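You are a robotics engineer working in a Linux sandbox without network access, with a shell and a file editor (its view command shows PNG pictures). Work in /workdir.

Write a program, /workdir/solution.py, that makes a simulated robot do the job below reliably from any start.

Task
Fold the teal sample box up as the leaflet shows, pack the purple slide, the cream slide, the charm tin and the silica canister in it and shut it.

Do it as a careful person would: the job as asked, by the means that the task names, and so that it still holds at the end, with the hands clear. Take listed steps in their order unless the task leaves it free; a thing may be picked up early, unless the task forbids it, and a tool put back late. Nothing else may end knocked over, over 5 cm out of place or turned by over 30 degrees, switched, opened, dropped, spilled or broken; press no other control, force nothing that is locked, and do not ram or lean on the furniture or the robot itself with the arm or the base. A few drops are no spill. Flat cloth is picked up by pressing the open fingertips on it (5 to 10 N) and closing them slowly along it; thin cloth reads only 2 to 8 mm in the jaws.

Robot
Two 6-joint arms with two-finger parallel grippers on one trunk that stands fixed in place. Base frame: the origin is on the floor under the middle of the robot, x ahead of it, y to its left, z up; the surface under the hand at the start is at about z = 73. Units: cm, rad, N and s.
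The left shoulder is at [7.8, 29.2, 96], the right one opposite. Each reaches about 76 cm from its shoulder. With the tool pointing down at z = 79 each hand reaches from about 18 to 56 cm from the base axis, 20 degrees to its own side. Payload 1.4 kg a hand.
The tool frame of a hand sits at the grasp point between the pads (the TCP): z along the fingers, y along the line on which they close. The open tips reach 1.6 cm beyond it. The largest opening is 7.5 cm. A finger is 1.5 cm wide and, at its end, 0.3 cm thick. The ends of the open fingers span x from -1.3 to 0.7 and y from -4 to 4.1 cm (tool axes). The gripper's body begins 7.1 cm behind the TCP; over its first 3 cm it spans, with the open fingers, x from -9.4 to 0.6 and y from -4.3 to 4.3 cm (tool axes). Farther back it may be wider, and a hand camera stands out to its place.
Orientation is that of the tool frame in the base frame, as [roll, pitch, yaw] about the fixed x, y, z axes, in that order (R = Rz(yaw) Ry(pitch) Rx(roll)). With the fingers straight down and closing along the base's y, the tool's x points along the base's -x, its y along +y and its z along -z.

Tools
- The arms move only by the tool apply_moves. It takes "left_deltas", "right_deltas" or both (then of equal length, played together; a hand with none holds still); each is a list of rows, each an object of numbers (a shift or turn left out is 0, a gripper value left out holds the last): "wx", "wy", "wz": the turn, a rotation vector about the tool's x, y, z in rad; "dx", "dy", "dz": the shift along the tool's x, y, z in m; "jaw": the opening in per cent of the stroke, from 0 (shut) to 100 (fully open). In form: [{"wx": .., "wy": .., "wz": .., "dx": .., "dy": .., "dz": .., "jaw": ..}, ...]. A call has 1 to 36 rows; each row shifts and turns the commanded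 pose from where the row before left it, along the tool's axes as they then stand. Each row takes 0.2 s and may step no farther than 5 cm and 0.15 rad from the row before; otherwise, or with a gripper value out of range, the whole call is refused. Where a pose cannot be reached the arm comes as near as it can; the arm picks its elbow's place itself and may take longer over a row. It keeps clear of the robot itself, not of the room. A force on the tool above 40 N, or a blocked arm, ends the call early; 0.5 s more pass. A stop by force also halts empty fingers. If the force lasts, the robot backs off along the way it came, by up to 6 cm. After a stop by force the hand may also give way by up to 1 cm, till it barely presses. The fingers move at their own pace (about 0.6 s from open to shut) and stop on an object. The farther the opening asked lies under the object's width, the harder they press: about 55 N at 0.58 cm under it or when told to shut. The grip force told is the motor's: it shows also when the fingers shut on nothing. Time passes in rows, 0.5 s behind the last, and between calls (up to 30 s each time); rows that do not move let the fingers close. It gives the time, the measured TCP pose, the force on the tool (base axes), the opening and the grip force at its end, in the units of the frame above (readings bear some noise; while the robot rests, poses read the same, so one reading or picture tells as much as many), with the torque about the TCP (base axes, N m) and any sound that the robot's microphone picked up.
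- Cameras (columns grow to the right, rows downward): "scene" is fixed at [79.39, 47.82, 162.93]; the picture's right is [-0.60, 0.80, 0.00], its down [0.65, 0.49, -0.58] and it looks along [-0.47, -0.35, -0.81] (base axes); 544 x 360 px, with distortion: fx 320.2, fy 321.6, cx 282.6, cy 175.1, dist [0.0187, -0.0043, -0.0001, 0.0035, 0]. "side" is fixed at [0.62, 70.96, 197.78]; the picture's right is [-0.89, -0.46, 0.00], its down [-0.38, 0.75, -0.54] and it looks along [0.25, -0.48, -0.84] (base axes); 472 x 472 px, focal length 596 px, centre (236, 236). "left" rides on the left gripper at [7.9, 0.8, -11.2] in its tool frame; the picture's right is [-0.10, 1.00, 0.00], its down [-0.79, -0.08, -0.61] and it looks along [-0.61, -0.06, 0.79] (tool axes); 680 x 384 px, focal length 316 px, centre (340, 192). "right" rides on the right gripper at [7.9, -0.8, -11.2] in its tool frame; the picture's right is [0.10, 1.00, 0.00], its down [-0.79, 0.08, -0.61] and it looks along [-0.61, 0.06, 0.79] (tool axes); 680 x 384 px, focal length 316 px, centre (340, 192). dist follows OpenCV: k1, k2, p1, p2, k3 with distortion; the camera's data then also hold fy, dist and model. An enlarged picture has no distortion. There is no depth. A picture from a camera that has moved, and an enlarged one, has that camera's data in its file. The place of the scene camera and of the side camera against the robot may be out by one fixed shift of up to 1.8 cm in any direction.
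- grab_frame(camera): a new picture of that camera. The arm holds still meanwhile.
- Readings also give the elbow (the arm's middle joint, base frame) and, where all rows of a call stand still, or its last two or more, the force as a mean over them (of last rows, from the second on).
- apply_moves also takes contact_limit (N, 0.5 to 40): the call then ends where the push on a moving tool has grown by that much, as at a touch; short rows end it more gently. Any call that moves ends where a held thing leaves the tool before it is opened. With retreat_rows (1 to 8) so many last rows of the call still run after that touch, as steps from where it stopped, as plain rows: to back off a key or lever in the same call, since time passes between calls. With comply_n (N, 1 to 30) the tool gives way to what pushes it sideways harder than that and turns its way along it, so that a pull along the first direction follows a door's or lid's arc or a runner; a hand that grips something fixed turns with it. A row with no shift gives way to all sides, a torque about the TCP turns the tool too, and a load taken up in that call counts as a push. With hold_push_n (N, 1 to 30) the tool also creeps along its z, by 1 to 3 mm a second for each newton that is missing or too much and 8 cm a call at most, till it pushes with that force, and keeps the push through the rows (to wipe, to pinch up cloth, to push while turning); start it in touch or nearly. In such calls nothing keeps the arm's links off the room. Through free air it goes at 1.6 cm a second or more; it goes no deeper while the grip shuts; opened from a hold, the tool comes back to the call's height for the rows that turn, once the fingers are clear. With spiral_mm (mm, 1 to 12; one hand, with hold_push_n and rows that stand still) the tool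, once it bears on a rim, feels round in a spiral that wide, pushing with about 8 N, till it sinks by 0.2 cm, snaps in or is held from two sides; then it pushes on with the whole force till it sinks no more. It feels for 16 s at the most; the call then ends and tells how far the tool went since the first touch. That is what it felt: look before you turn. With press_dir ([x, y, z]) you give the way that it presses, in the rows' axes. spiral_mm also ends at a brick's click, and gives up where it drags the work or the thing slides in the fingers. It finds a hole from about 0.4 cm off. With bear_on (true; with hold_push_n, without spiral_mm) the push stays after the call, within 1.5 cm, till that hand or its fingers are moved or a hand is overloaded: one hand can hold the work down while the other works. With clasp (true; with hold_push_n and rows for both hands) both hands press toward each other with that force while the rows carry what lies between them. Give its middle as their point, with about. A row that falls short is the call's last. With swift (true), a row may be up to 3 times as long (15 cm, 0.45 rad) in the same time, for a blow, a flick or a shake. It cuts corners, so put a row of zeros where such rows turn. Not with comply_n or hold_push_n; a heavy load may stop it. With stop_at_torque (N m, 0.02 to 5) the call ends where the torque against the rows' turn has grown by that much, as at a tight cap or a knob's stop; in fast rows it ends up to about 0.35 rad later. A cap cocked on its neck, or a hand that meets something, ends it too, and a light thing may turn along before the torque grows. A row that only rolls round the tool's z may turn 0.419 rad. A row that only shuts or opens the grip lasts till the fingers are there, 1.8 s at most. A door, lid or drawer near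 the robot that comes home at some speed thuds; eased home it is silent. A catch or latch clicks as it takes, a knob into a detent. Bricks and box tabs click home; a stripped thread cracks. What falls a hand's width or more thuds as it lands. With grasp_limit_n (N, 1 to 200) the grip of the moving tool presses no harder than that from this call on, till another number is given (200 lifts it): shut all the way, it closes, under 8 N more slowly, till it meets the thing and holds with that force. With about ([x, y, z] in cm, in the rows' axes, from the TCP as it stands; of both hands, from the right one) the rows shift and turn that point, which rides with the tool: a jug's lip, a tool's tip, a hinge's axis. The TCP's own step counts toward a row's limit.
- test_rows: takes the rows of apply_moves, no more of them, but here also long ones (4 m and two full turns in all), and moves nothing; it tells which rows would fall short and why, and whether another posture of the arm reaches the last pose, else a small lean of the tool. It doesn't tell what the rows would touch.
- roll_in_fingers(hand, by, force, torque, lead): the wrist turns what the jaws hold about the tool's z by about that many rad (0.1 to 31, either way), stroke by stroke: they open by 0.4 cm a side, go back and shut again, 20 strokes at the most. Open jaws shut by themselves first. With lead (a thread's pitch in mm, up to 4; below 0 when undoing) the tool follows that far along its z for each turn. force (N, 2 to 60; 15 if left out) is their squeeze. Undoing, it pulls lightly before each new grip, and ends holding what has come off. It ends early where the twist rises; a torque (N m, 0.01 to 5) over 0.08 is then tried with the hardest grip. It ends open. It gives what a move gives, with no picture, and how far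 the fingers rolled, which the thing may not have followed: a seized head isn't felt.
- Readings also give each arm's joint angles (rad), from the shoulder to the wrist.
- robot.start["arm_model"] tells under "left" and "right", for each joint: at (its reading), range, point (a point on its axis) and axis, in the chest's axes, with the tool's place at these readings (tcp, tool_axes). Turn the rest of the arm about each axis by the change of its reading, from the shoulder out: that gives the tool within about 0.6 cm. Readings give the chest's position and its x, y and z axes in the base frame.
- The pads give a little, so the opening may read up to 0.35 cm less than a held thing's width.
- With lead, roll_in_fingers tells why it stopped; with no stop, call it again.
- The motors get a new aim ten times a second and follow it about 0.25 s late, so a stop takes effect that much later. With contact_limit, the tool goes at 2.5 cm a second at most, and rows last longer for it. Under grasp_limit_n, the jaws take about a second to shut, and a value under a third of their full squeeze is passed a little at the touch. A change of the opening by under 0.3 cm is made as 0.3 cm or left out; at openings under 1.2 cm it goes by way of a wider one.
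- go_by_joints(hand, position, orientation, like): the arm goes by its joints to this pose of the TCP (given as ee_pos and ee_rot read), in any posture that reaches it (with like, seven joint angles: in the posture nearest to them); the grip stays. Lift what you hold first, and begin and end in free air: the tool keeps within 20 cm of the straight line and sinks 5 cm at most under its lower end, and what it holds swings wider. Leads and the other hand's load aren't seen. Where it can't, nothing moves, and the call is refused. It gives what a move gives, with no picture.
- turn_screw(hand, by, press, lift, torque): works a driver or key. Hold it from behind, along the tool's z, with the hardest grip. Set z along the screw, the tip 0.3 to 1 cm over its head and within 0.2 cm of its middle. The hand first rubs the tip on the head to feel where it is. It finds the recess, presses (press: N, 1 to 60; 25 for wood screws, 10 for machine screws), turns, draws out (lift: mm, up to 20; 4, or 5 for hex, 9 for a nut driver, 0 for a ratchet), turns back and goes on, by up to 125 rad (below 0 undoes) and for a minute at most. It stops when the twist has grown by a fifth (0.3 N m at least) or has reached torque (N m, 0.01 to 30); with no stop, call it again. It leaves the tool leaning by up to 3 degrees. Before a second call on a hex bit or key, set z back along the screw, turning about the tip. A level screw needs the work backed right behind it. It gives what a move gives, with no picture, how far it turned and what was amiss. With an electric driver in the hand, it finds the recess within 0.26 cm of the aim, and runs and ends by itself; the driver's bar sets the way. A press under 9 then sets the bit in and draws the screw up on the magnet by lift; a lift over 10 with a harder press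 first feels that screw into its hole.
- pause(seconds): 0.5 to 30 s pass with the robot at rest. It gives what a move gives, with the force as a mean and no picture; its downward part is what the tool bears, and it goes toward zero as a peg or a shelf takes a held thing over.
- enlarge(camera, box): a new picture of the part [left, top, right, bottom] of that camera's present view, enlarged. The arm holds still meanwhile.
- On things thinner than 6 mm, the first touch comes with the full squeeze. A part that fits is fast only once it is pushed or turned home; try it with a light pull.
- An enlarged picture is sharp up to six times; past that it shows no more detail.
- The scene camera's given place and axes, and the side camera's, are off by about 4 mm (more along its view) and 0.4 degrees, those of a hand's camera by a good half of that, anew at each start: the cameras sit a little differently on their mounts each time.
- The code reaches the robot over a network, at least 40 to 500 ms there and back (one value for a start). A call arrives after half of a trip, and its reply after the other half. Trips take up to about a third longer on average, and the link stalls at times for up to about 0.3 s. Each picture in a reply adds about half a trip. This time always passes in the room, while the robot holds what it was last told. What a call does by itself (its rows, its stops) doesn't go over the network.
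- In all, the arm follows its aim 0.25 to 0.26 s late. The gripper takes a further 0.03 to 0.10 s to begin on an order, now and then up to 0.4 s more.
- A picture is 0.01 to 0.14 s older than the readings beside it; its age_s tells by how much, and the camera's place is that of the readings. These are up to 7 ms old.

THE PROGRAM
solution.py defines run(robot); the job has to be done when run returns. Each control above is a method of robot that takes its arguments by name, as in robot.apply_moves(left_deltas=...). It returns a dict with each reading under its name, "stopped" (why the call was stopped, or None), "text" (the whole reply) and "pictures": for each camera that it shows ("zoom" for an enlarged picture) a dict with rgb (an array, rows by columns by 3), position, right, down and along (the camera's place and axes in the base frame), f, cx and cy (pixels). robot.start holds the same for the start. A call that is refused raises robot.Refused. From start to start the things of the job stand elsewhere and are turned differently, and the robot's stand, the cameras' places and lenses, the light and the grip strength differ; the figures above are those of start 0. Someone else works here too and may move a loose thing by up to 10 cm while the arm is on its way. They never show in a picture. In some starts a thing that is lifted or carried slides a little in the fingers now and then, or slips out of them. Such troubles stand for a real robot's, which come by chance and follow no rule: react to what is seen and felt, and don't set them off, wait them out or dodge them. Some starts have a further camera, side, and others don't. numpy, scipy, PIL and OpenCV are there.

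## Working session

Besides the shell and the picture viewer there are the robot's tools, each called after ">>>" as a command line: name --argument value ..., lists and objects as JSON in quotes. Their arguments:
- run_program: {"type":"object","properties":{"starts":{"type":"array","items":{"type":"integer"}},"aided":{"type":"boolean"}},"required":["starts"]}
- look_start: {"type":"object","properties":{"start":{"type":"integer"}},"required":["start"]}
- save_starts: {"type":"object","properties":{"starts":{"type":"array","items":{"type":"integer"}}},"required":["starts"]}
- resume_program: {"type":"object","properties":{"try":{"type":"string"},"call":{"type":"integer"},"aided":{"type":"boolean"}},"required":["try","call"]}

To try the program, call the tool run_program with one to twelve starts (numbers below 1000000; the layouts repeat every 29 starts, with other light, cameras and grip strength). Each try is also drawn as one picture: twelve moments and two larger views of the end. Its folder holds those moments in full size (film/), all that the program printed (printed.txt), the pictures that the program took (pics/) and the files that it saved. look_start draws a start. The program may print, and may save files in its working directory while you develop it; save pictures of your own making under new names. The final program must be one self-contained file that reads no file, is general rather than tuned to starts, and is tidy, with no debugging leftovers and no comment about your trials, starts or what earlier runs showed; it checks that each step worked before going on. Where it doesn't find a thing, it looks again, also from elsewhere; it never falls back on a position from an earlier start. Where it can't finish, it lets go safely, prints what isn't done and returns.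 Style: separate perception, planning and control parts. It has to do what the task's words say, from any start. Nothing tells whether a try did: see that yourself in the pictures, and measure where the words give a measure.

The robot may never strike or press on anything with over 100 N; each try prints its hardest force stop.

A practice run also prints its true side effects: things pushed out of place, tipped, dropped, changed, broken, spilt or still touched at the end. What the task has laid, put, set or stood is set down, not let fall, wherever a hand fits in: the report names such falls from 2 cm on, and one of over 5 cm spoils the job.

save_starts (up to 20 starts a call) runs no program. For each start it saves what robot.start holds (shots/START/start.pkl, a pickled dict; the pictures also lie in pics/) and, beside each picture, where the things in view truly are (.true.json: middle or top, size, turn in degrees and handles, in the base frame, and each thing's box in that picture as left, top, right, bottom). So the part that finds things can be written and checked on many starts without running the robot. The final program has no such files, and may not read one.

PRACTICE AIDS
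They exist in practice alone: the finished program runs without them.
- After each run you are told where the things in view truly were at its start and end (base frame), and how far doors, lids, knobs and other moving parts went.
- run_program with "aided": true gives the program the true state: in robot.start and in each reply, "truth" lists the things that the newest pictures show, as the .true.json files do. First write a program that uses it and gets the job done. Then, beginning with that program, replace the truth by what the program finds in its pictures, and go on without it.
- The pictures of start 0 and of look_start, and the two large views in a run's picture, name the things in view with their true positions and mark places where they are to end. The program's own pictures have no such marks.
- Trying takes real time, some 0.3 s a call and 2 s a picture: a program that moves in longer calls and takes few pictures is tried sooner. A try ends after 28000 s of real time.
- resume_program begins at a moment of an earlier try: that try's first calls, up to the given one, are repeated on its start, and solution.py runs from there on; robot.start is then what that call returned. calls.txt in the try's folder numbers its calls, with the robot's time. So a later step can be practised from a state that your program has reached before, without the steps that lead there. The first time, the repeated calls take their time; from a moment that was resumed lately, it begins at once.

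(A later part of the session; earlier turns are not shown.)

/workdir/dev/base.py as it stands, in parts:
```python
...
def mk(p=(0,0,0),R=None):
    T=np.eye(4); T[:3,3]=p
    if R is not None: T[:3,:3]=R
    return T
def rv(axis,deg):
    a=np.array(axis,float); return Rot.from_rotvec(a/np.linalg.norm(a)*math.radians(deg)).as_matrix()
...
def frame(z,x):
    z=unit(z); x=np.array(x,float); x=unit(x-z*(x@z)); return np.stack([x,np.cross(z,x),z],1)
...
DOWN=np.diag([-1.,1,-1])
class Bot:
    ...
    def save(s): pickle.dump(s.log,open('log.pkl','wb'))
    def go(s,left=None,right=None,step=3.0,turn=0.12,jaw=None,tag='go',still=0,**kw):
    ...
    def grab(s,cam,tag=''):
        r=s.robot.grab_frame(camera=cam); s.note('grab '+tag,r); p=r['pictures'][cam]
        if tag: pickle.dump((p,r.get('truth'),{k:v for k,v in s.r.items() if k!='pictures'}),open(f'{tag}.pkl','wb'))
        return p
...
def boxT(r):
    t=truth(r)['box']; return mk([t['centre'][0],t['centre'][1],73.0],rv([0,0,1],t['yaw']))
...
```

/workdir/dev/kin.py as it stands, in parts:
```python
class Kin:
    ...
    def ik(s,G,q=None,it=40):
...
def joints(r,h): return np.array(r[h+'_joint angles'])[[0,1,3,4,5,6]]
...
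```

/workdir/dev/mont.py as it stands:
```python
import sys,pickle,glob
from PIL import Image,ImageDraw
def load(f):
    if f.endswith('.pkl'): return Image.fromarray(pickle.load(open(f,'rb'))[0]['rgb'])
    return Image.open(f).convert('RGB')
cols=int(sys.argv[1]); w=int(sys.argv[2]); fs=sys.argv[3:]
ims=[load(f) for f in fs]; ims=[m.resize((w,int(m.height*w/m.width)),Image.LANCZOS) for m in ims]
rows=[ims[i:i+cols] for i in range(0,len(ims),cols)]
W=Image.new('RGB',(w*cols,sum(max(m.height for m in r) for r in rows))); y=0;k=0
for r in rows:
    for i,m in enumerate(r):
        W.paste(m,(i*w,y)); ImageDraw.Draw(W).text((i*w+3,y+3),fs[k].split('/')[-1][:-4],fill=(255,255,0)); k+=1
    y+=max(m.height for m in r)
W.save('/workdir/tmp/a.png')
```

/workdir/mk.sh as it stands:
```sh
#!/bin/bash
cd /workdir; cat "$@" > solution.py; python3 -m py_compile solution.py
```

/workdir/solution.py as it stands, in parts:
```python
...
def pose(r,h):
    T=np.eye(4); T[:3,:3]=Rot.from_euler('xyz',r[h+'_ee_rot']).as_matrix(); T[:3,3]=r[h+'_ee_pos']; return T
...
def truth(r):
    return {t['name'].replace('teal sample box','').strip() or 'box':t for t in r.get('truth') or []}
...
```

```bash
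cd /workdir; cat > tmp/g.py <<'E'
import json,glob,numpy as np,collections
A=collections.defaultdict(list)
for s in range(29):
    T={}
    for f in glob.glob(f'shots/{s}/pics/*.true.json'):
        for t in json.load(open(f))['things']: T[t['name']]=t
    c=np.array(T['teal sample box']['centre'][:2])
    P=[t for n,t in T.items() if 'pivot' in t]
    y=np.radians(T['teal sample box']['yaw'])
    # refine yaw: centre-line parts
    v=[(np.array(t['centre'][:2])-c) for t in P if t['name'].split('box ')[1] in('lid','lid flap','inner wall','wall top','front wall','back wall')]
    e=np.array([-np.sin(y),np.cos(y)]); d=sum(u*(u@e) for u in v); d/=np.linalg.norm(d)
    R=np.array([[d[1],-d[0]],d])
    for t in P:
        n=t['name'].split('box ')[1]
        for k in('centre','pivot','handles'):
            if k in t:
                p=R@(np.array(t[k]).ravel()[:2]-c)
                if n.startswith('left'): p[0]*=-1
                A[n.replace('left ','').replace('right ',''),k].append(p)
for k in sorted(A): a=np.array(A[k]); print(k,len(a),a.mean(0).round(3),a.std(0).round(2))
E
python3 tmp/g.py
cat > dev/x3.py <<'E'
def run(robot):
    b=Bot(robot); B=boxT(robot.start); K={h:Kin(robot.start,h) for h in('left','right')}
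    rng=np.random.default_rng(1); n=0
    for h,sg in(('left',1),('right',-1)):
        o='right' if h=='left' else 'left'
        b.go(**{o:mk([25,-50*sg,96],DOWN)},jaw=0)
        k=0
        while k<22:
            p=np.array([rng.uniform(28,52),rng.uniform(-8,28)*sg,rng.uniform(78,92)])
            az=rng.uniform(0,110)*-sg; lean=[rng.uniform(-.2,.4),-sg*rng.uniform(-.2,.5),-1]
            R=frame(lean,rv([0,0,1],az)@[-1,0,0]); T=mk(p,R)
            q,e=K[h].ik(T)
            if e>0.05 or (np.minimum(q-K[h].lim[:,0],K[h].lim[:,1]-q)<0.15).any(): continue
            cam=p+R@[7.9,0,-11.2]; al=R@[-.61,0,.79]; hit=cam+al*(73-cam[2])/al[2]
            if al[2]>-0.4 or np.linalg.norm(hit[:2]-B[:2,3])>16 or cam[0]<20: continue
            b.go(**{h:T},still=2); b.grab(h,f'c{n:02d}'); n+=1; k+=1
        b.go(**{h:mk([25,50*sg,96],DOWN)})
    b.save()
E
./mk.sh dev/base.py dev/kin.py dev/x3.py
```

```text
('back ear', 'centre') 34 [13.599 10.27 ] [0.04 0.04]
('back ear', 'handles') 34 [12.986 12.528] [0.33 0.05]
('back ear', 'pivot') 34 [13.669  7.332] [0.04 0.05]
('back wall', 'centre') 28 [7.0000e-03 1.0626e+01] [0.04 0.05]
('back wall', 'pivot') 28 [0.01 7.67] [0.04 0.05]
('front ear', 'centre') 33 [ 13.607 -10.247] [0.04 0.05]
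('front ear', 'handles') 33 [ 12.966 -12.514] [0.33 0.04]
('front ear', 'pivot') 33 [13.685 -7.32 ] [0.04 0.05]
('front wall', 'centre') 22 [-8.0000e-03 -1.0626e+01] [0.04 0.04]
('front wall', 'pivot') 22 [-0.009 -7.651] [0.04 0.04]
('inner wall', 'centre') 17 [-3.0000e-03 -1.7137e+01] [0.04 0.04]
('inner wall', 'handles') 17 [ 3.0000e-03 -1.9254e+01] [0.04 0.05]
('inner wall', 'pivot') 17 [-1.0000e-03 -1.4223e+01] [0.05 0.03]
('lid', 'centre') 23 [3.0000e-03 2.0723e+01] [0.03 0.04]
('lid', 'pivot') 23 [-5.0000e-03  1.3575e+01] [0.03 0.03]
('lid flap', 'centre') 24 [-1.0000e-02  3.0355e+01] [0.02 0.04]
('lid flap', 'handles') 24 [7.0000e-03 3.2156e+01] [0.04 0.05]
('lid flap', 'pivot') 24 [-2.1000e-02  2.7868e+01] [0.03 0.03]
('lid wing', 'centre') 40 [12.44  21.082] [0.03 0.05]
('lid wing', 'handles') 40 [14.499 22.524] [0.04 0.05]
('lid wing', 'pivot') 40 [10.208 20.734] [0.04 0.04]
('side', 'centre') 33 [13.626  0.015] [0.04 0.04]
('side', 'pivot') 33 [1.065e+01 1.000e-03] [0.04 0.05]
('wall top', 'centre') 19 [-3.0000e-03 -1.3905e+01] [0.04 0.04]
('wall top', 'pivot') 19 [-1.0000e-02 -1.3575e+01] [0.04 0.04]
```

>>> run_program --starts '[4,27]' --aided true

```text
start 4: the program ran to its end; ended at 126 s after 92 calls; force stops 0; side effects: none; picture: runs/013_start4/film.png
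truly, at the start (base frame, cm): teal sample box middle [41.2, 5.8, 73.1], turned -179.0 degrees; purple slide middle [29.1, 44.7, 75.2], turned -108.0 degrees; teal sample box inside top [41.2, 5.6, 73.3], turned -179.0 degrees; cream slide middle [52.5, 45.4, 75.2], turned 34.0 degrees; charm tin middle [26.9, -25.5, 74.1], turned 13.0 degrees; silica canister middle [43.0, -36.8, 74.5], turned 57.0 degrees; teal sample box inner wall middle [41.0, 22.9, 73.1], turned to -0.0 degrees (shut 90.0, open 0.0); teal sample box right front ear middle [27.5, 15.8, 73.1], turned to -0.0 degrees (shut 90.0, open 0.0); teal sample box wall top middle [41.0, 19.7, 73.1], turned to -0.0 degrees (shut 90.0, open 0.0); teal sample box front wall middle [41.1, 16.4, 73.1], turned to -0.0 degrees (shut 90.0, open 0.0); teal sample box right side middle [27.6, 5.6, 73.1], turned to 0.0 degrees (shut 90.0, open 0.0); teal sample box right back ear middle [27.8, -4.7, 73.1], turned to 0.0 degrees (shut 90.0, open 0.0); teal sample box right lid wing middle [29.1, -15.5, 73.1], turned to 0.0 degrees (shut 90.0, open 0.0); teal sample box left front ear middle [54.7, 16.2, 73.1], turned to -0.0 degrees (shut 90.0, open 0.0); teal sample box back wall middle [41.4, -4.8, 73.1], turned to -0.0 degrees (shut 90.0, open 0.0); teal sample box lid middle [41.5, -14.9, 73.1], turned to -0.0 degrees (shut 90.0, open 0.0)
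truly, at the end (base frame, cm): teal sample box middle [41.2, 5.8, 73.1], turned -179.0 degrees; purple slide middle [29.1, 44.7, 75.2], turned -108.0 degrees; teal sample box inside top [41.2, 5.6, 73.3], turned -179.0 degrees; cream slide middle [52.5, 45.4, 75.2], turned 34.0 degrees; charm tin middle [26.9, -25.5, 74.1], turned 13.0 degrees; silica canister middle [43.0, -36.8, 74.5], turned 57.0 degrees; gift tray middle [40.0, 75.0, 74.1], turned -90.0 degrees; teal sample box inner wall middle [41.0, 22.9, 73.1], turned to -0.0 degrees (shut 90.0, open 0.0); teal sample box lid flap middle [41.7, -24.6, 73.1], turned to -0.0 degrees (shut 90.0, open 0.0); folded teal t-shirt middle [46.3, 74.9, 74.4], turned -91.0 degrees; teal sample box wall top middle [41.0, 19.7, 73.1], turned to -0.0 degrees (shut 90.0, open 0.0); teal sample box right front ear middle [27.5, 15.8, 73.1], turned to -0.0 degrees (shut 90.0, open 0.0); teal sample box right lid wing middle [29.1, -15.5, 73.1], turned to 0.0 degrees (shut 90.0, open 0.0); teal sample box front wall middle [41.1, 16.4, 73.1], turned to -0.0 degrees (shut 90.0, open 0.0); teal sample box lid middle [41.5, -14.9, 73.1], turned to -0.0 degrees (shut 90.0, open 0.0)
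truly, parts that move: teal sample box inner wall turns from 90 (shut) to 0 (open) degrees: -0 at the start, -0 to -0 on the way, -0 at the end; teal sample box right front ear turns from 90 (shut) to 0 (open) degrees: -0 at the start, -0 to -0 on the way, -0 at the end; teal sample box wall top turns from 90 (shut) to 0 (open) degrees: -0 at the start, -0 to -0 on the way, -0 at the end; teal sample box front wall turns from 90 (shut) to 0 (open) degrees: -0 at the start, -0 to -0 on the way, -0 at the end; teal sample box right side turns from 90 (shut) to 0 (open) degrees: 0 at the start, 0 to 0 on the way, 0 at the end; teal sample box right back ear turns from 90 (shut) to 0 (open) degrees: 0 at the start, 0 to 0 on the way, 0 at the end; teal sample box right lid wing turns from 90 (shut) to 0 (open) degrees: 0 at the start, 0 to 0 on the way, 0 at the end; teal sample box left front ear turns from 90 (shut) to 0 (open) degrees: -0 at the start, -0 to -0 on the way, -0 at the end

start 27: the program ran to its end; ended at 134 s after 92 calls; force stops 0; side effects: none; picture: runs/013_start27/film.png
truly, at the start (base frame, cm): teal sample box middle [45.6, -2.6, 73.1], turned 176.0 degrees; purple slide middle [38.6, 28.1, 75.2], turned 3.0 degrees; teal sample box inside top [45.6, -2.8, 73.3], turned 176.0 degrees; cream slide middle [67.1, 30.6, 75.2], turned -107.0 degrees; charm tin middle [48.2, -53.2, 74.1], turned -51.0 degrees; silica canister middle [49.1, -45.8, 74.5], turned 2.0 degrees; teal sample box right lid wing middle [31.6, -22.7, 73.1], turned to 0.0 degrees (shut 90.0, open 0.0); teal sample box right back ear middle [31.3, -11.8, 73.1], turned to 0.0 degrees (shut 90.0, open 0.0); teal sample box lid middle [44.0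, -23.3, 73.1], turned to -0.0 degrees (shut 90.0, open 0.0); teal sample box back wall middle [44.8, -13.2, 73.1], turned to -0.0 degrees (shut 90.0, open 0.0); teal sample box lid flap middle [43.3, -32.9, 73.1], turned to -0.0 degrees (shut 90.0, open 0.0); teal sample box right front ear middle [32.8, 8.6, 73.1], turned to -0.0 degrees (shut 90.0, open 0.0); teal sample box right side middle [32.0, -1.6, 73.1], turned to 0.0 degrees (shut 90.0, open 0.0); teal sample box left lid wing middle [56.4, -24.6, 73.1], turned to 0.0 degrees (shut 90.0, open 0.0); teal sample box left back ear middle [58.4, -13.9, 73.1], turned to 0.0 degrees (shut 90.0, open 0.0); teal sample box front wall middle [46.4, 8.0, 73.1], turned to -0.0 degrees (shut 90.0, open 0.0)
truly, at the end (base frame, cm): teal sample box middle [45.6, -2.6, 73.1], turned 176.0 degrees; purple slide middle [38.6, 28.1, 75.2], turned 3.0 degrees; teal sample box inside top [45.6, -2.8, 73.3], turned 176.0 degrees; cream slide middle [67.1, 30.6, 75.2], turned -107.0 degrees; charm tin middle [48.2, -53.2, 74.1], turned -51.0 degrees; silica canister middle [49.1, -45.8, 74.5], turned 2.0 degrees; teal sample box lid flap middle [43.3, -32.9, 73.1], turned to -0.0 degrees (shut 90.0, open 0.0); gift tray middle [50.0, 60.0, 74.1], turned -90.0 degrees; teal sample box right lid wing middle [31.6, -22.7, 73.1], turned to 0.0 degrees (shut 90.0, open 0.0); teal sample box lid middle [44.0, -23.3, 73.1], turned to -0.0 degrees (shut 90.0, open 0.0); folded teal t-shirt middle [56.3, 59.9, 74.4], turned -91.0 degrees; teal sample box right back ear middle [31.3, -11.8, 73.1], turned to 0.0 degrees (shut 90.0, open 0.0)
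truly, parts that move: teal sample box right lid wing turns from 90 (shut) to 0 (open) degrees: 0 at the start, 0 to 0 on the way, 0 at the end; teal sample box right back ear turns from 90 (shut) to 0 (open) degrees: 0 at the start, 0 to 0 on the way, 0 at the end; teal sample box lid turns from 90 (shut) to 0 (open) degrees: -0 at the start, -0 to -0 on the way, -0 at the end; teal sample box back wall turns from 90 (shut) to 0 (open) degrees: -0 at the start, -0 to -0 on the way, -0 at the end; teal sample box lid flap turns from 90 (shut) to 0 (open) degrees: -0 at the start, -0 to -0 on the way, -0 at the end; teal sample box right front ear turns from 90 (shut) to 0 (open) degrees: -0 at the start, -0 to -0 on the way, -0 at the end; teal sample box right side turns from 90 (shut) to 0 (open) degrees: 0 at the start, 0 to 0 on the way, 0 at the end; teal sample box left lid wing turns from 90 (shut) to 0 (open) degrees: 0 at the start, 0 to 0 on the way, 0 at the end
```

```bash
cd /workdir
cd runs/013_start27; python3 ../../dev/mont.py 3 500 c0[0-5].pkl c2[2-7].pkl
```

```text
(no output)
```

View /workdir/tmp/a.png

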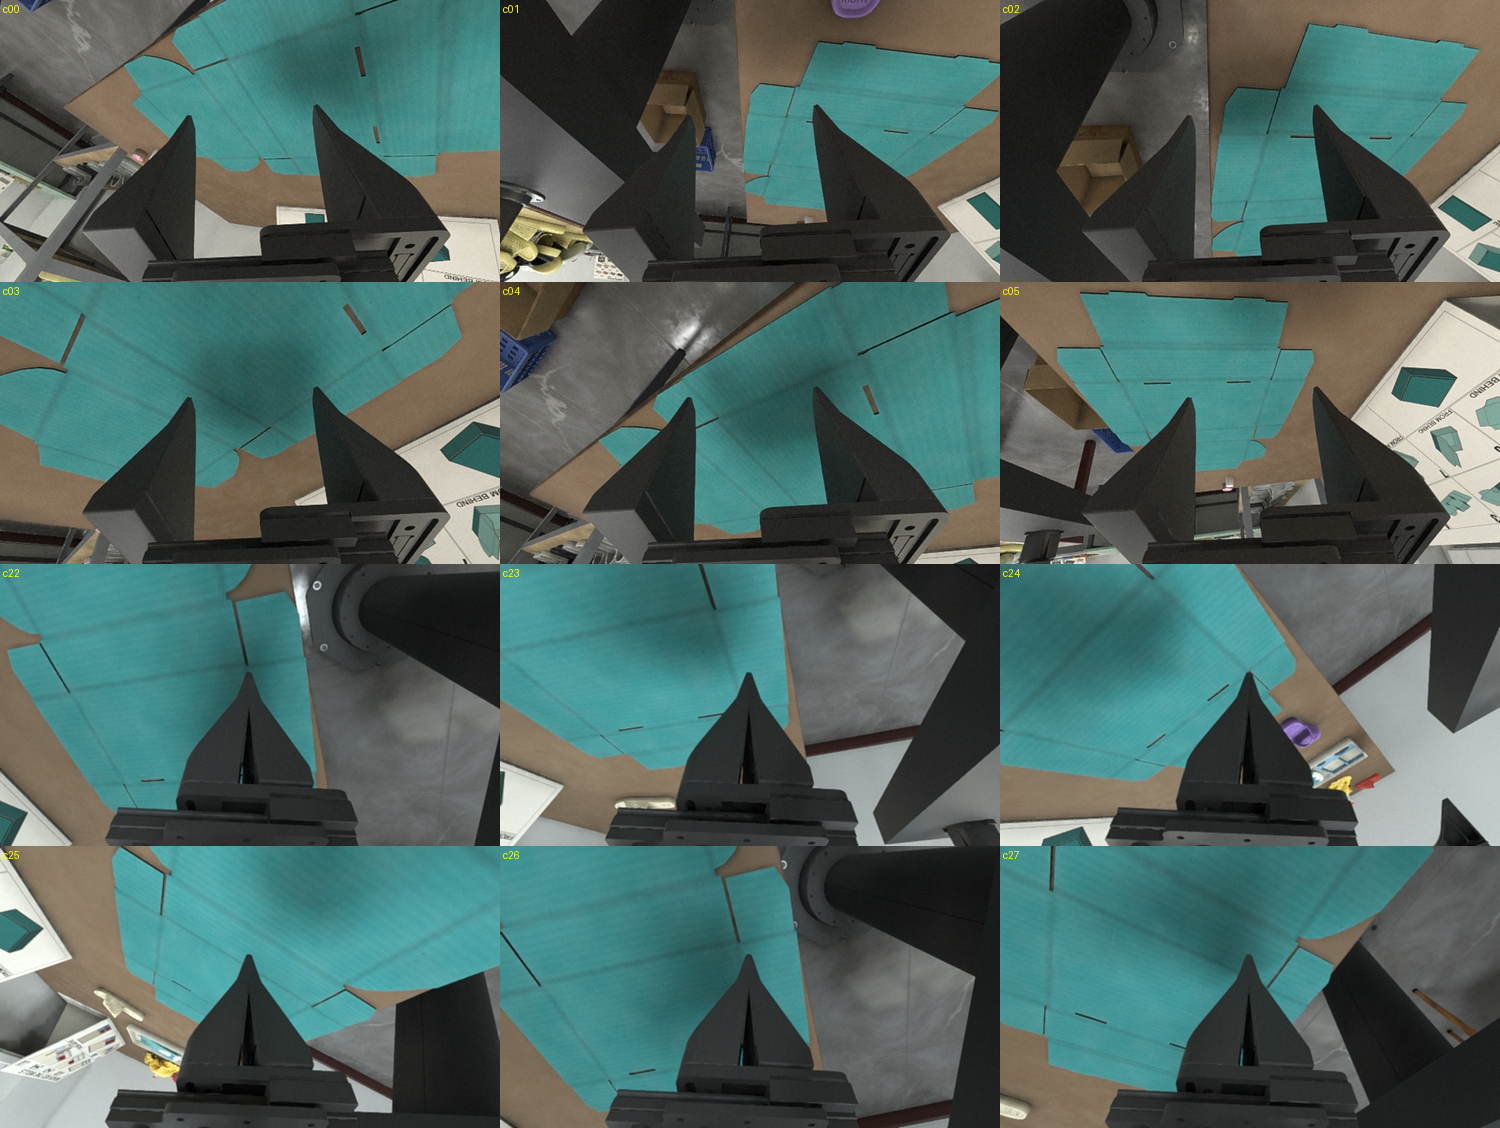

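```bash
cd /workdir; cat > dev/model.py <<'E'
CARD=0.25
def _sym(half): return half+[(-x,y) for x,y in half[::-1]]
def _panels():
    out={'base':(None,None,None,_sym([(10.65,-7.65),(10.65,7.65)])),
     'front':('base',(0,-7.65),(-1,0),_sym([(10.75,-13.575),(10.75,-8.2),(10.65,-7.65)])),
     'top':('front',(0,-13.575),(-1,0),_sym([(10.38,-14.225),(10.38,-13.575)])),
     'inner':('top',(0,-14.225),(-1,0),_sym([(4.15,-19.83),(4.35,-20.1),(7.35,-20.1),(7.55,-19.83),(10.08,-19.83),(10.38,-14.225)])),
     'back':('base',(0,7.65),(1,0),_sym([(10.65,7.65),(10.65,13.575)])),
     'lid':('back',(0,13.575),(1,0),_sym([(10.21,13.575),(10.21,27.87)])),
     'flap':('lid',(0,27.87),(1,0),_sym([(9.7,27.87),(8.45,32.87)]))}
    for s,n in((1,'+'),(-1,'-')):
        def m(p,sy=1):
            p=[(s*x,sy*y) for x,y in p]; return p[::s*sy]
        ear=[(10.93,7.33),(16.38,7.33),(16.38,11.3),(15.38,13.27),(10.93,13.27)]
        out['side'+n]=('base',(10.65*s,0),(0,-s),m([(10.65,-7.33),(16.56,-7.33),(16.56,7.33),(10.65,7.33)]))
        out['fear'+n]=('side'+n,(0,-7.33),(-1,0),m(ear,-1))
        out['bear'+n]=('side'+n,(0,7.33),(1,0),m(ear))
        out['wing'+n]=('lid',(10.21*s,0),(0,-s),m([(10.21,14.25),(11.2,14.45),(12.2,15.1),(13.2,16.25),(14.2,17.8),(15.22,19.8),(15.22,25.2),(10.21,27.2)]))
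    return out
PANELS=_panels()
HINGES=[n for n in PANELS if n!='base']
TRUE={'front':'front wall','top':'wall top','inner':'inner wall','back':'back wall','lid':'lid','flap':'lid flap','side+':'right side','side-':'left side','fear+':'right front ear','fear-':'left front ear','bear+':'right back ear','bear-':'left back ear','wing+':'right lid wing','wing-':'left lid wing'}
def panel_frames(ang):
    F={'base':np.eye(4)}
    for n in HINGES:
        par,p,a,_=PANELS[n]; p=np.array([*p,CARD/2]); R=cv2.Rodrigues(np.array([*a,0.])*math.radians(ang.get(n,0)))[0]
        F[n]=F[par]@mk(p-R@p,R)
    return F
def lineage(n): return [] if n=='base' else [n]+lineage(PANELS[n][0])
def xf(T,P): return np.asarray(P,float)@T[:3,:3].T+T[:3,3]
E
cat > dev/see.py <<'E'
def _samples(step=0.5):
    P=[];D=[];I=[]
    for i,(n,(_,_,_,poly)) in enumerate(PANELS.items()):
        poly=np.array(poly,float)
        for a,b in zip(poly,np.roll(poly,-1,0)):
            L=np.linalg.norm(b-a); k=int(L/step)
            for t in (np.arange(k)+0.5)/max(k,1):
                P.append(a+(b-a)*t); D.append((b-a)/L); I.append(i)
    return np.array(P),np.array(D),np.array(I)
SP,SD,SI=_samples()
NAMES=list(PANELS)
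MOVES=np.array([[h in lineage(n) for h in HINGES] for n in NAMES])
class View:
    """a picture with its camera; T maps camera axes (right, down, along) to the base frame"""
    def __init__(s,p):
        s.rgb=p['rgb']; s.f,s.cx,s.cy=p['f'],p['cx'],p['cy']
        if 'dist' in p:
            Km=np.array([[p['f'],0,p['cx']-.5],[0,p['fy'],p['cy']-.5],[0,0,1]]); Kn=Km.copy(); Kn[1,1]=p['f']
            s.rgb=cv2.undistort(s.rgb,Km,np.array(p['dist'],float),None,Kn)
        s.T=mk(p['position'],Rot.from_matrix(np.stack([p['right'],p['down'],p['along']],1)).as_matrix()); s.T0=s.T.copy()
        c=s.rgb.astype(np.float32); s.teal=cv2.GaussianBlur(np.minimum(c[...,1],c[...,2]*1.15)-c[...,0],(0,0),0.7)
        s.H,s.W=s.teal.shape; s.hidden=np.zeros((s.H,s.W),np.uint8)
    def cam(s,X): return (np.asarray(X,float)-s.T[:3,3])@s.T[:3,:3]
    def px(s,X):
        C=s.cam(X); return C[...,:2]/np.maximum(C[...,2:],0.5)*s.f+[s.cx-.5,s.cy-.5]
    def ray(s,uv):
        uv=np.asarray(uv,float); return np.concatenate([(uv-[s.cx-.5,s.cy-.5])/s.f,np.ones(uv.shape[:-1]+(1,))],-1)@s.T[:3,:3].T
    def onplane(s,uv,z):
        d=s.ray(uv); return s.T[:3,3]+d*((z-s.T[2,3])/d[...,2:])
    def fill(s,img,X,val=1):
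        C=s.cam(X); out=[]
        for a,b in zip(C,np.roll(C,-1,0)):
            if a[2]>=1: out.append(a)
            if (a[2]>=1)!=(b[2]>=1): out.append(a+(b-a)*(1-a[2])/(b[2]-a[2]))
        if len(out)>2:
            C=np.array(out); uv=C[:,:2]/C[:,2:]*s.f+[s.cx-.5,s.cy-.5]
            cv2.fillPoly(img,[np.round(uv*8).astype(np.int32)],val,cv2.LINE_8,3)
def look(img,uv): return cv2.remap(img,uv[...,0].astype(np.float32),uv[...,1].astype(np.float32),cv2.INTER_LINEAR,borderMode=cv2.BORDER_REPLICATE)
def outline(v,B,ang):
    """points of the model's silhouette: world points, panel index, pixel, outward pixel normal"""
    F=panel_frames(ang); mask=np.zeros((v.H,v.W),np.uint8); X=np.zeros((len(SP),3)); D=X.copy(); O=X.copy()
    for i,n in enumerate(NAMES):
        T=B@F[n]; z=CARD if (v.T[:3,3]-T[:3,3])@T[:3,2]>CARD/2 else 0
        poly=np.array(PANELS[n][3],float); v.fill(mask,xf(T,np.c_[poly,np.full(len(poly),z)]))
        m=SI==i; X[m]=xf(T,np.c_[SP[m],np.full(m.sum(),z)]); D[m]=SD[m]@T[:3,:2].T; O[m]=np.c_[SD[m,1],-SD[m,0]]@T[:3,:2].T
    uv=v.px(X); t=v.px(X+0.05*D)-uv; n=np.c_[t[:,1],-t[:,0]]/(np.linalg.norm(t,axis=1)[:,None]+1e-9)
    n*=np.sign(((v.px(X+0.05*O)-uv)*n).sum(1))[:,None]
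    ok=(v.cam(X)[:,2]>3)&(uv>4).all(1)&(uv<[v.W-5,v.H-5]).all(1)
    prof=look(mask,uv[:,None]+n[:,None]*np.array([-2.5,2,3.5,5])[None,:,None])
    ok&=(prof[:,0]>0)&(prof[:,1:].max(1)==0)&(look(v.hidden,uv[None])[0]==0)
    return X[ok],SI[ok],uv[ok],n[ok]
def edge_offsets(v,uv,n,reach):
    """signed distance along n to the best teal-to-other step, and its strength"""
    if not len(uv): return np.zeros(0),np.zeros(0)
    t=np.arange(-reach-3,reach+3.01,0.5); pts=uv[:,None]+n[:,None]*t[None,:,None]
    p=look(v.teal,pts); hid=look(v.hidden,pts)>0
    g=p[:,2:-6]-p[:,6:-2]; inner=p[:,:-8]; outer=p[:,8:]; tc=t[4:-4]
    g=np.where((inner>12)&(outer<0.5*inner)&~hid[:,8:],g,0)
    k=np.argmax(g*(1-0.5*np.abs(tc)/reach),1).clip(1,len(tc)-2); r=np.arange(len(k))
    a,b,c=g[r,k-1],g[r,k],g[r,k+1]
    return tc[k]+0.5*np.clip(0.5*(a-c)/np.minimum(a-2*b+c,-1e-6),-1,1),b
def fit(views,B,ang,free=(),sig_box=None,sig_cam=None,reaches=(12,8,5,3,3),sig_ang=20):
    """Gauss-Newton fit of box pose, hinge angles and camera poses to the teal silhouette."""
    B=B.copy(); ang=dict(ang); nh=len(free); N=3+nh+6*len(views); hi=[HINGES.index(h) for h in free]
    sig=np.r_[(sig_box[0],sig_box[0],math.radians(sig_box[1])) if sig_box else [1e-5]*3,[math.radians(sig_ang)]*nh]
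    for i in range(len(views)):
        c=sig_cam[i] if sig_cam and sig_cam[i] else (1e-5,1e-5); sig=np.r_[sig,[c[0]]*3,[math.radians(c[1])]*3]
    tot=np.zeros(N)
    for reach in reaches:
        F=panel_frames(ang); Js=[];rs=[]; seen=0; info=[]
        for i,v in enumerate(views):
            X,I,uv,n=outline(v,B,ang); d,g=edge_offsets(v,uv,n,reach); seen+=len(X); ok=g>8
            info.append((X,I,uv,n,d,ok))
            X,I,n,d=X[ok],I[ok],n[ok],d[ok]; C=v.cam(X)
            G=(np.c_[n,-(n*C[:,:2]).sum(1)/C[:,2]]*(v.f/C[:,2:]))@v.T[:3,:3].T
            J=np.zeros((len(X),N)); J[:,:2]=G[:,:2]; J[:,2]=np.cross(X-B[:3,3],G)[:,2]
            for k,h in enumerate(free):
                par,p,a,_=PANELS[h]; T=B@F[par]
                J[:,3+k]=(np.cross(X-xf(T,[*p,CARD/2]),G)@(T[:3,:2]@a))*MOVES[I,hi[k]]
            o=3+nh+6*i; J[:,o:o+3]=-G; J[:,o+3:o+6]=-np.cross(X-v.T[:3,3],G)
            Js.append(J); rs.append(d)
        J=np.vstack(Js)*sig; r=np.concatenate(rs); x=np.zeros(N); sc=max(0.5,reach/5)
        for it in range(6):
            e=r-J@x; w=1/(1+(e/(sc*(2 if it<2 else 1)))**2)/(3*sc*sc*4)
            Hs=J.T@(J*w[:,None])+np.eye(N); x=np.linalg.solve(Hs,J.T@(w*r)-tot)
        tot+=x; x=x*sig
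        B=mk(B[:3,3]+[x[0],x[1],0],cv2.Rodrigues(np.array([0,0,x[2]]))[0]@B[:3,:3])
        for k,h in enumerate(free): ang[h]=ang.get(h,0)+math.degrees(x[3+k])
        for i,v in enumerate(views):
            o=3+nh+6*i; v.T=mk(v.T[:3,3]+x[o:o+3],cv2.Rodrigues(x[o+3:o+6].copy())[0]@v.T[:3,:3])
    return dict(B=B,ang=ang,good=int((np.abs(e)<1).sum()),seen=seen,rms=float(np.sqrt(np.mean(np.minimum(e**2,1)))) if len(e) else 9,cov=np.linalg.inv(Hs)*np.outer(sig,sig),info=info)
def hide_own(v,width):
    """masks the hand's own fingers; uses the camera's mount in the tool frame"""
    keep=v.T; v.T=v.mount
    for sg in(1,-1):
        y=sg*width/2
        P=np.array([(x,y+sg*t,z) for x,t,z in[(0.3,-.1,1.7),(-1.2,-.1,1.7),(0.3,.4,1.7),(-1.2,.4,1.7),(0.6,-.1,-7),(0.6,2.7,-6),(0.6,2.7,-8),(-9,2.7,-7),(-9,-.1,-7)]])
        cv2.fillConvexPoly(v.hidden,cv2.convexHull(v.px(P).astype(np.int32)),1)
    P=np.array([(x,y,z) for x in(0.8,-9) for y in(-5.5,5.5) for z in(-6.6,-10)])
    cv2.fillConvexPoly(v.hidden,cv2.convexHull(v.px(P).astype(np.int32)),1)
    v.hidden=cv2.dilate(v.hidden,np.ones((7,7),np.uint8)); v.T=keep
def draw(v,B,ang,info=None,k=1):
    im=cv2.resize(v.rgb,None,fx=k,fy=k,interpolation=cv2.INTER_CUBIC); F=panel_frames(ang)
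    for c in cv2.findContours(v.hidden,cv2.RETR_LIST,cv2.CHAIN_APPROX_SIMPLE)[0]: cv2.polylines(im,[c*k],True,(90,90,255),1)
    for n in NAMES:
        T=B@F[n]; z=CARD if (v.T[:3,3]-T[:3,3])@T[:3,2]>CARD/2 else 0
        poly=np.array(PANELS[n][3],float); X=xf(T,np.c_[poly,np.full(len(poly),z)])
        for a,b in zip(X,np.roll(X,-1,0)):
            if v.cam(a)[2]>2 and v.cam(b)[2]>2:
                cv2.line(im,*[tuple(int(t) for t in np.round(((v.px(q)+.5)*k-.5)*8)) for q in(a,b)],(255,255,0),1,cv2.LINE_AA,3)
    if info:
        X,I,uv,n,d,ok=info
        for u,dd,o,nn in zip(uv,d,ok,n):
            cv2.circle(im,tuple(int(t) for t in (u+nn*dd*o+.5)*k),2,(255,0,0) if not o or abs(dd)>1 else (255,255,255),-1)
    return im
E
cat > dev/all.py <<'E'
import sys
for _f in('base','kin','model','see'): exec(open(f'/workdir/dev/{_f}.py').read())
np.set_printoptions(precision=2,suppress=True,linewidth=200)
def grid(ims,cols,w=None,out='/workdir/tmp/a.png'):
    w=w or ims[0].shape[1]; ims=[cv2.resize(m,(w,int(m.shape[0]*w/m.shape[1])),interpolation=cv2.INTER_AREA) for m in ims]
    h=max(m.shape[0] for m in ims); W=np.zeros((h*((len(ims)+cols-1)//cols),w*cols,3),np.uint8)
    for i,m in enumerate(ims): W[h*(i//cols):h*(i//cols)+m.shape[0],w*(i%cols):w*(i%cols+1)]=m
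    Image.fromarray(W).save(out)
E
cat > tmp/c.py <<'E'
exec(open('/workdir/dev/all.py').read())
import time
ims=[]; out={}
for s in(4,27):
  st=pickle.load(open(f'shots/{s}/start.pkl','rb')); out[s]=[]
  for n in range(44):
    p,tr,r=pickle.load(open(f'runs/013_start{s}/c{n:02d}.pkl','rb')); h='left' if n<22 else 'right'
    if n==0: B=boxT(dict(truth=tr))
    v=View(p); M=pose(r,h); v.mount=np.linalg.inv(M)@v.T; hide_own(v,r[h+'_gripper_width'])
    t=time.time(); f=fit([v],B,{},sig_cam=[(1.5,5)],reaches=(45,35,25,18,12,8,5,3,3,3))
    Tt=v.T@np.linalg.inv(v.mount); E=np.linalg.inv(M)@Tt
    print(s,n,f['good'],f['seen'],round(f['rms'],2),'dp(tool)',E[:3,3],'rot(tool)',np.degrees(Rot.from_matrix(E[:3,:3]).as_rotvec()),'sd',np.sqrt(np.diag(f['cov'])[3:6])) if s==4 else 0
    out[s].append((h,joints(r,h),M,Tt,f['good'],f['seen'],f['cov'][3:,3:],v.mount,f['info'][0],v.T,v.f))
    if n%8==0: ims.append(draw(v,B,{},f['info'][0]))
grid(ims,3,520); pickle.dump(out,open('tmp/cal.pkl','wb')); print(time.time()-t)
E
python3 tmp/c.py
```

```text
4 0 93 94 0.25 dp(tool) [ 0.24 -0.32  0.3 ] rot(tool) [ 2.38 -1.12 -3.28] sd [0.27 0.19 0.17]
4 1 135 140 0.46 dp(tool) [ 0.43  0.54 -0.02] rot(tool) [ 2.41  1.33 -3.14] sd [0.21 0.08 0.11]
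4 2 185 186 0.25 dp(tool) [ 0.55 -0.04 -0.02] rot(tool) [ 2.75 -0.51 -3.63] sd [0.14 0.08 0.11]
4 3 90 95 0.37 dp(tool) [1.28 0.13 0.4 ] rot(tool) [ 2.87  1.2  -2.66] sd [0.12 0.09 0.13]
4 4 179 183 0.32 dp(tool) [0.41 0.25 0.1 ] rot(tool) [ 2.34  1.84 -2.8 ] sd [0.18 0.06 0.08]
4 5 79 83 0.45 dp(tool) [ 0.72  1.54 -0.02] rot(tool) [ 0.15  2.79 -3.53] sd [0.26 0.18 0.36]
4 6 66 67 0.4 dp(tool) [0.64 0.66 0.13] rot(tool) [ 2.16  1.8  -2.67] sd [0.17 0.11 0.11]
4 7 109 114 0.4 dp(tool) [ 0.71 -0.08  0.5 ] rot(tool) [ 3.2  -0.07 -2.23] sd [0.14 0.14 0.09]
4 8 142 149 0.33 dp(tool) [ 2.12 -1.39  1.36] rot(tool) [ 6.22  1.6  -4.97] sd [0.14 0.15 0.14]
4 9 170 172 0.33 dp(tool) [ 0.28  0.42 -0.09] rot(tool) [ 2.04  1.98 -3.78] sd [0.17 0.09 0.14]
4 10 225 227 0.33 dp(tool) [0.33 0.05 0.31] rot(tool) [ 2.7   1.54 -2.8 ] sd [0.11 0.06 0.17]
4 11 73 91 0.49 dp(tool) [1.12 0.7  0.57] rot(tool) [ 2.14  2.38 -2.15] sd [0.11 0.09 0.08]
4 12 68 69 0.19 dp(tool) [ 0.83 -0.42 -0.08] rot(tool) [ 1.96 -0.1  -2.96] sd [1.14 0.18 0.67]
4 13 127 137 0.48 dp(tool) [0.53 0.37 0.08] rot(tool) [ 2.61  1.75 -2.94] sd [0.13 0.04 0.08]
4 14 187 188 0.34 dp(tool) [ 0.44 -0.18  0.41] rot(tool) [ 2.93 -0.78 -3.27] sd [0.11 0.07 0.14]
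4 15 28 30 0.29 dp(tool) [0.13 0.05 0.5 ] rot(tool) [ 1.66  1.02 -2.9 ] sd [1.09 1.5  0.8 ]
4 16 118 119 0.27 dp(tool) [ 0.46 -0.3   0.84] rot(tool) [ 3.5  -0.57 -1.73] sd [0.22 0.17 0.13]
4 17 32 35 0.17 dp(tool) [0.26 0.26 0.57] rot(tool) [ 0.98  1.61 -2.96] sd [0.95 1.5  0.96]
4 18 105 114 0.39 dp(tool) [ 0.31  0.69 -0.04] rot(tool) [ 2.16  2.09 -2.64] sd [0.23 0.06 0.05]
4 19 69 71 0.32 dp(tool) [1.36 0.07 0.5 ] rot(tool) [ 2.89  0.85 -2.61] sd [0.34 0.26 0.32]
4 20 73 78 0.34 dp(tool) [1.41 0.06 0.64] rot(tool) [ 2.8   0.93 -2.52] sd [0.22 0.2  0.31]
4 21 114 118 0.3 dp(tool) [ 0.84 -0.21  0.27] rot(tool) [ 3.25 -0.04 -3.3 ] sd [0.34 0.17 0.06]
4 22 171 181 0.42 dp(tool) [-0.27 -0.26  0.2 ] rot(tool) [ 2.32  0.69 -1.94] sd [0.14 0.09 0.1 ]
4 23 116 119 0.3 dp(tool) [-0.24 -0.38  0.18] rot(tool) [ 0.72  2.02 -2.15] sd [0.19 0.11 0.08]
4 24 182 186 0.31 dp(tool) [-0.18 -0.03  0.45] rot(tool) [ 2.5   0.05 -2.19] sd [0.17 0.12 0.11]
4 25 136 137 0.29 dp(tool) [-0.31 -0.15  0.35] rot(tool) [ 2.59  0.3  -2.11] sd [0.15 0.14 0.14]
4 26 117 130 0.45 dp(tool) [-0.46 -0.53 -0.08] rot(tool) [ 1.69  0.21 -2.22] sd [0.23 0.11 0.18]
4 27 141 149 0.38 dp(tool) [-0.34 -0.2   0.26] rot(tool) [ 2.21  1.18 -2.23] sd [0.14 0.08 0.13]
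4 28 131 132 0.3 dp(tool) [-0.22 -0.16  0.51] rot(tool) [ 2.64  0.38 -2.28] sd [0.19 0.16 0.17]
4 29 185 199 0.44 dp(tool) [-0.34 -0.11  0.38] rot(tool) [-0.29  1.7  -2.09] sd [0.11 0.04 0.06]
4 30 101 112 0.47 dp(tool) [-0.4  -0.66 -0.01] rot(tool) [ 1.7   0.26 -2.02] sd [0.27 0.13 0.2 ]
4 31 124 137 0.46 dp(tool) [-0.29 -0.35  0.07] rot(tool) [ 0.67  1.91 -2.2 ] sd [0.19 0.08 0.05]
4 32 142 143 0.35 dp(tool) [-0.19 -0.05  0.46] rot(tool) [ 2.55 -0.57 -2.09] sd [0.22 0.18 0.09]
4 33 125 126 0.23 dp(tool) [-0.47 -0.2   0.15] rot(tool) [ 2.54  0.55 -2.05] sd [0.26 0.31 0.23]
4 34 149 157 0.41 dp(tool) [-0.31 -0.1   0.14] rot(tool) [ 1.92  1.54 -2.08] sd [0.22 0.07 0.06]
4 35 169 174 0.35 dp(tool) [-0.35 -0.16  0.42] rot(tool) [ 2.38 -0.97 -1.9 ] sd [0.13 0.12 0.08]
4 36 106 113 0.47 dp(tool) [-0.39 -0.51 -0.08] rot(tool) [ 1.75  0.2  -1.95] sd [0.16 0.12 0.23]
4 37 97 107 0.47 dp(tool) [-0.35 -0.21  0.04] rot(tool) [ 1.05  1.01 -2.2 ] sd [0.32 0.13 0.12]
4 38 113 113 0.25 dp(tool) [-0.14 -0.55  0.29] rot(tool) [ 2.5   0.36 -2.07] sd [0.15 0.33 0.2 ]
4 39 141 147 0.43 dp(tool) [-0.28 -0.52 -0.04] rot(tool) [ 1.39  1.43 -2.29] sd [0.3  0.12 0.17]
4 40 74 79 0.32 dp(tool) [-0.41 -0.73 -0.17] rot(tool) [ 1.59  0.89 -1.81] sd [0.33 0.14 0.27]
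4 41 160 160 0.3 dp(tool) [-0.18  0.22  0.31] rot(tool) [ 2.71 -0.43 -2.13] sd [0.26 0.21 0.1 ]
4 42 167 173 0.33 dp(tool) [-0.34 -0.24  0.3 ] rot(tool) [ 2.56  0.07 -1.95] sd [0.11 0.08 0.12]
4 43 90 93 0.19 dp(tool) [-0.34 -0.42  0.28] rot(tool) [ 2.75 -1.44 -1.88] sd [0.16 0.24 0.22]
0.9578642845153809
```

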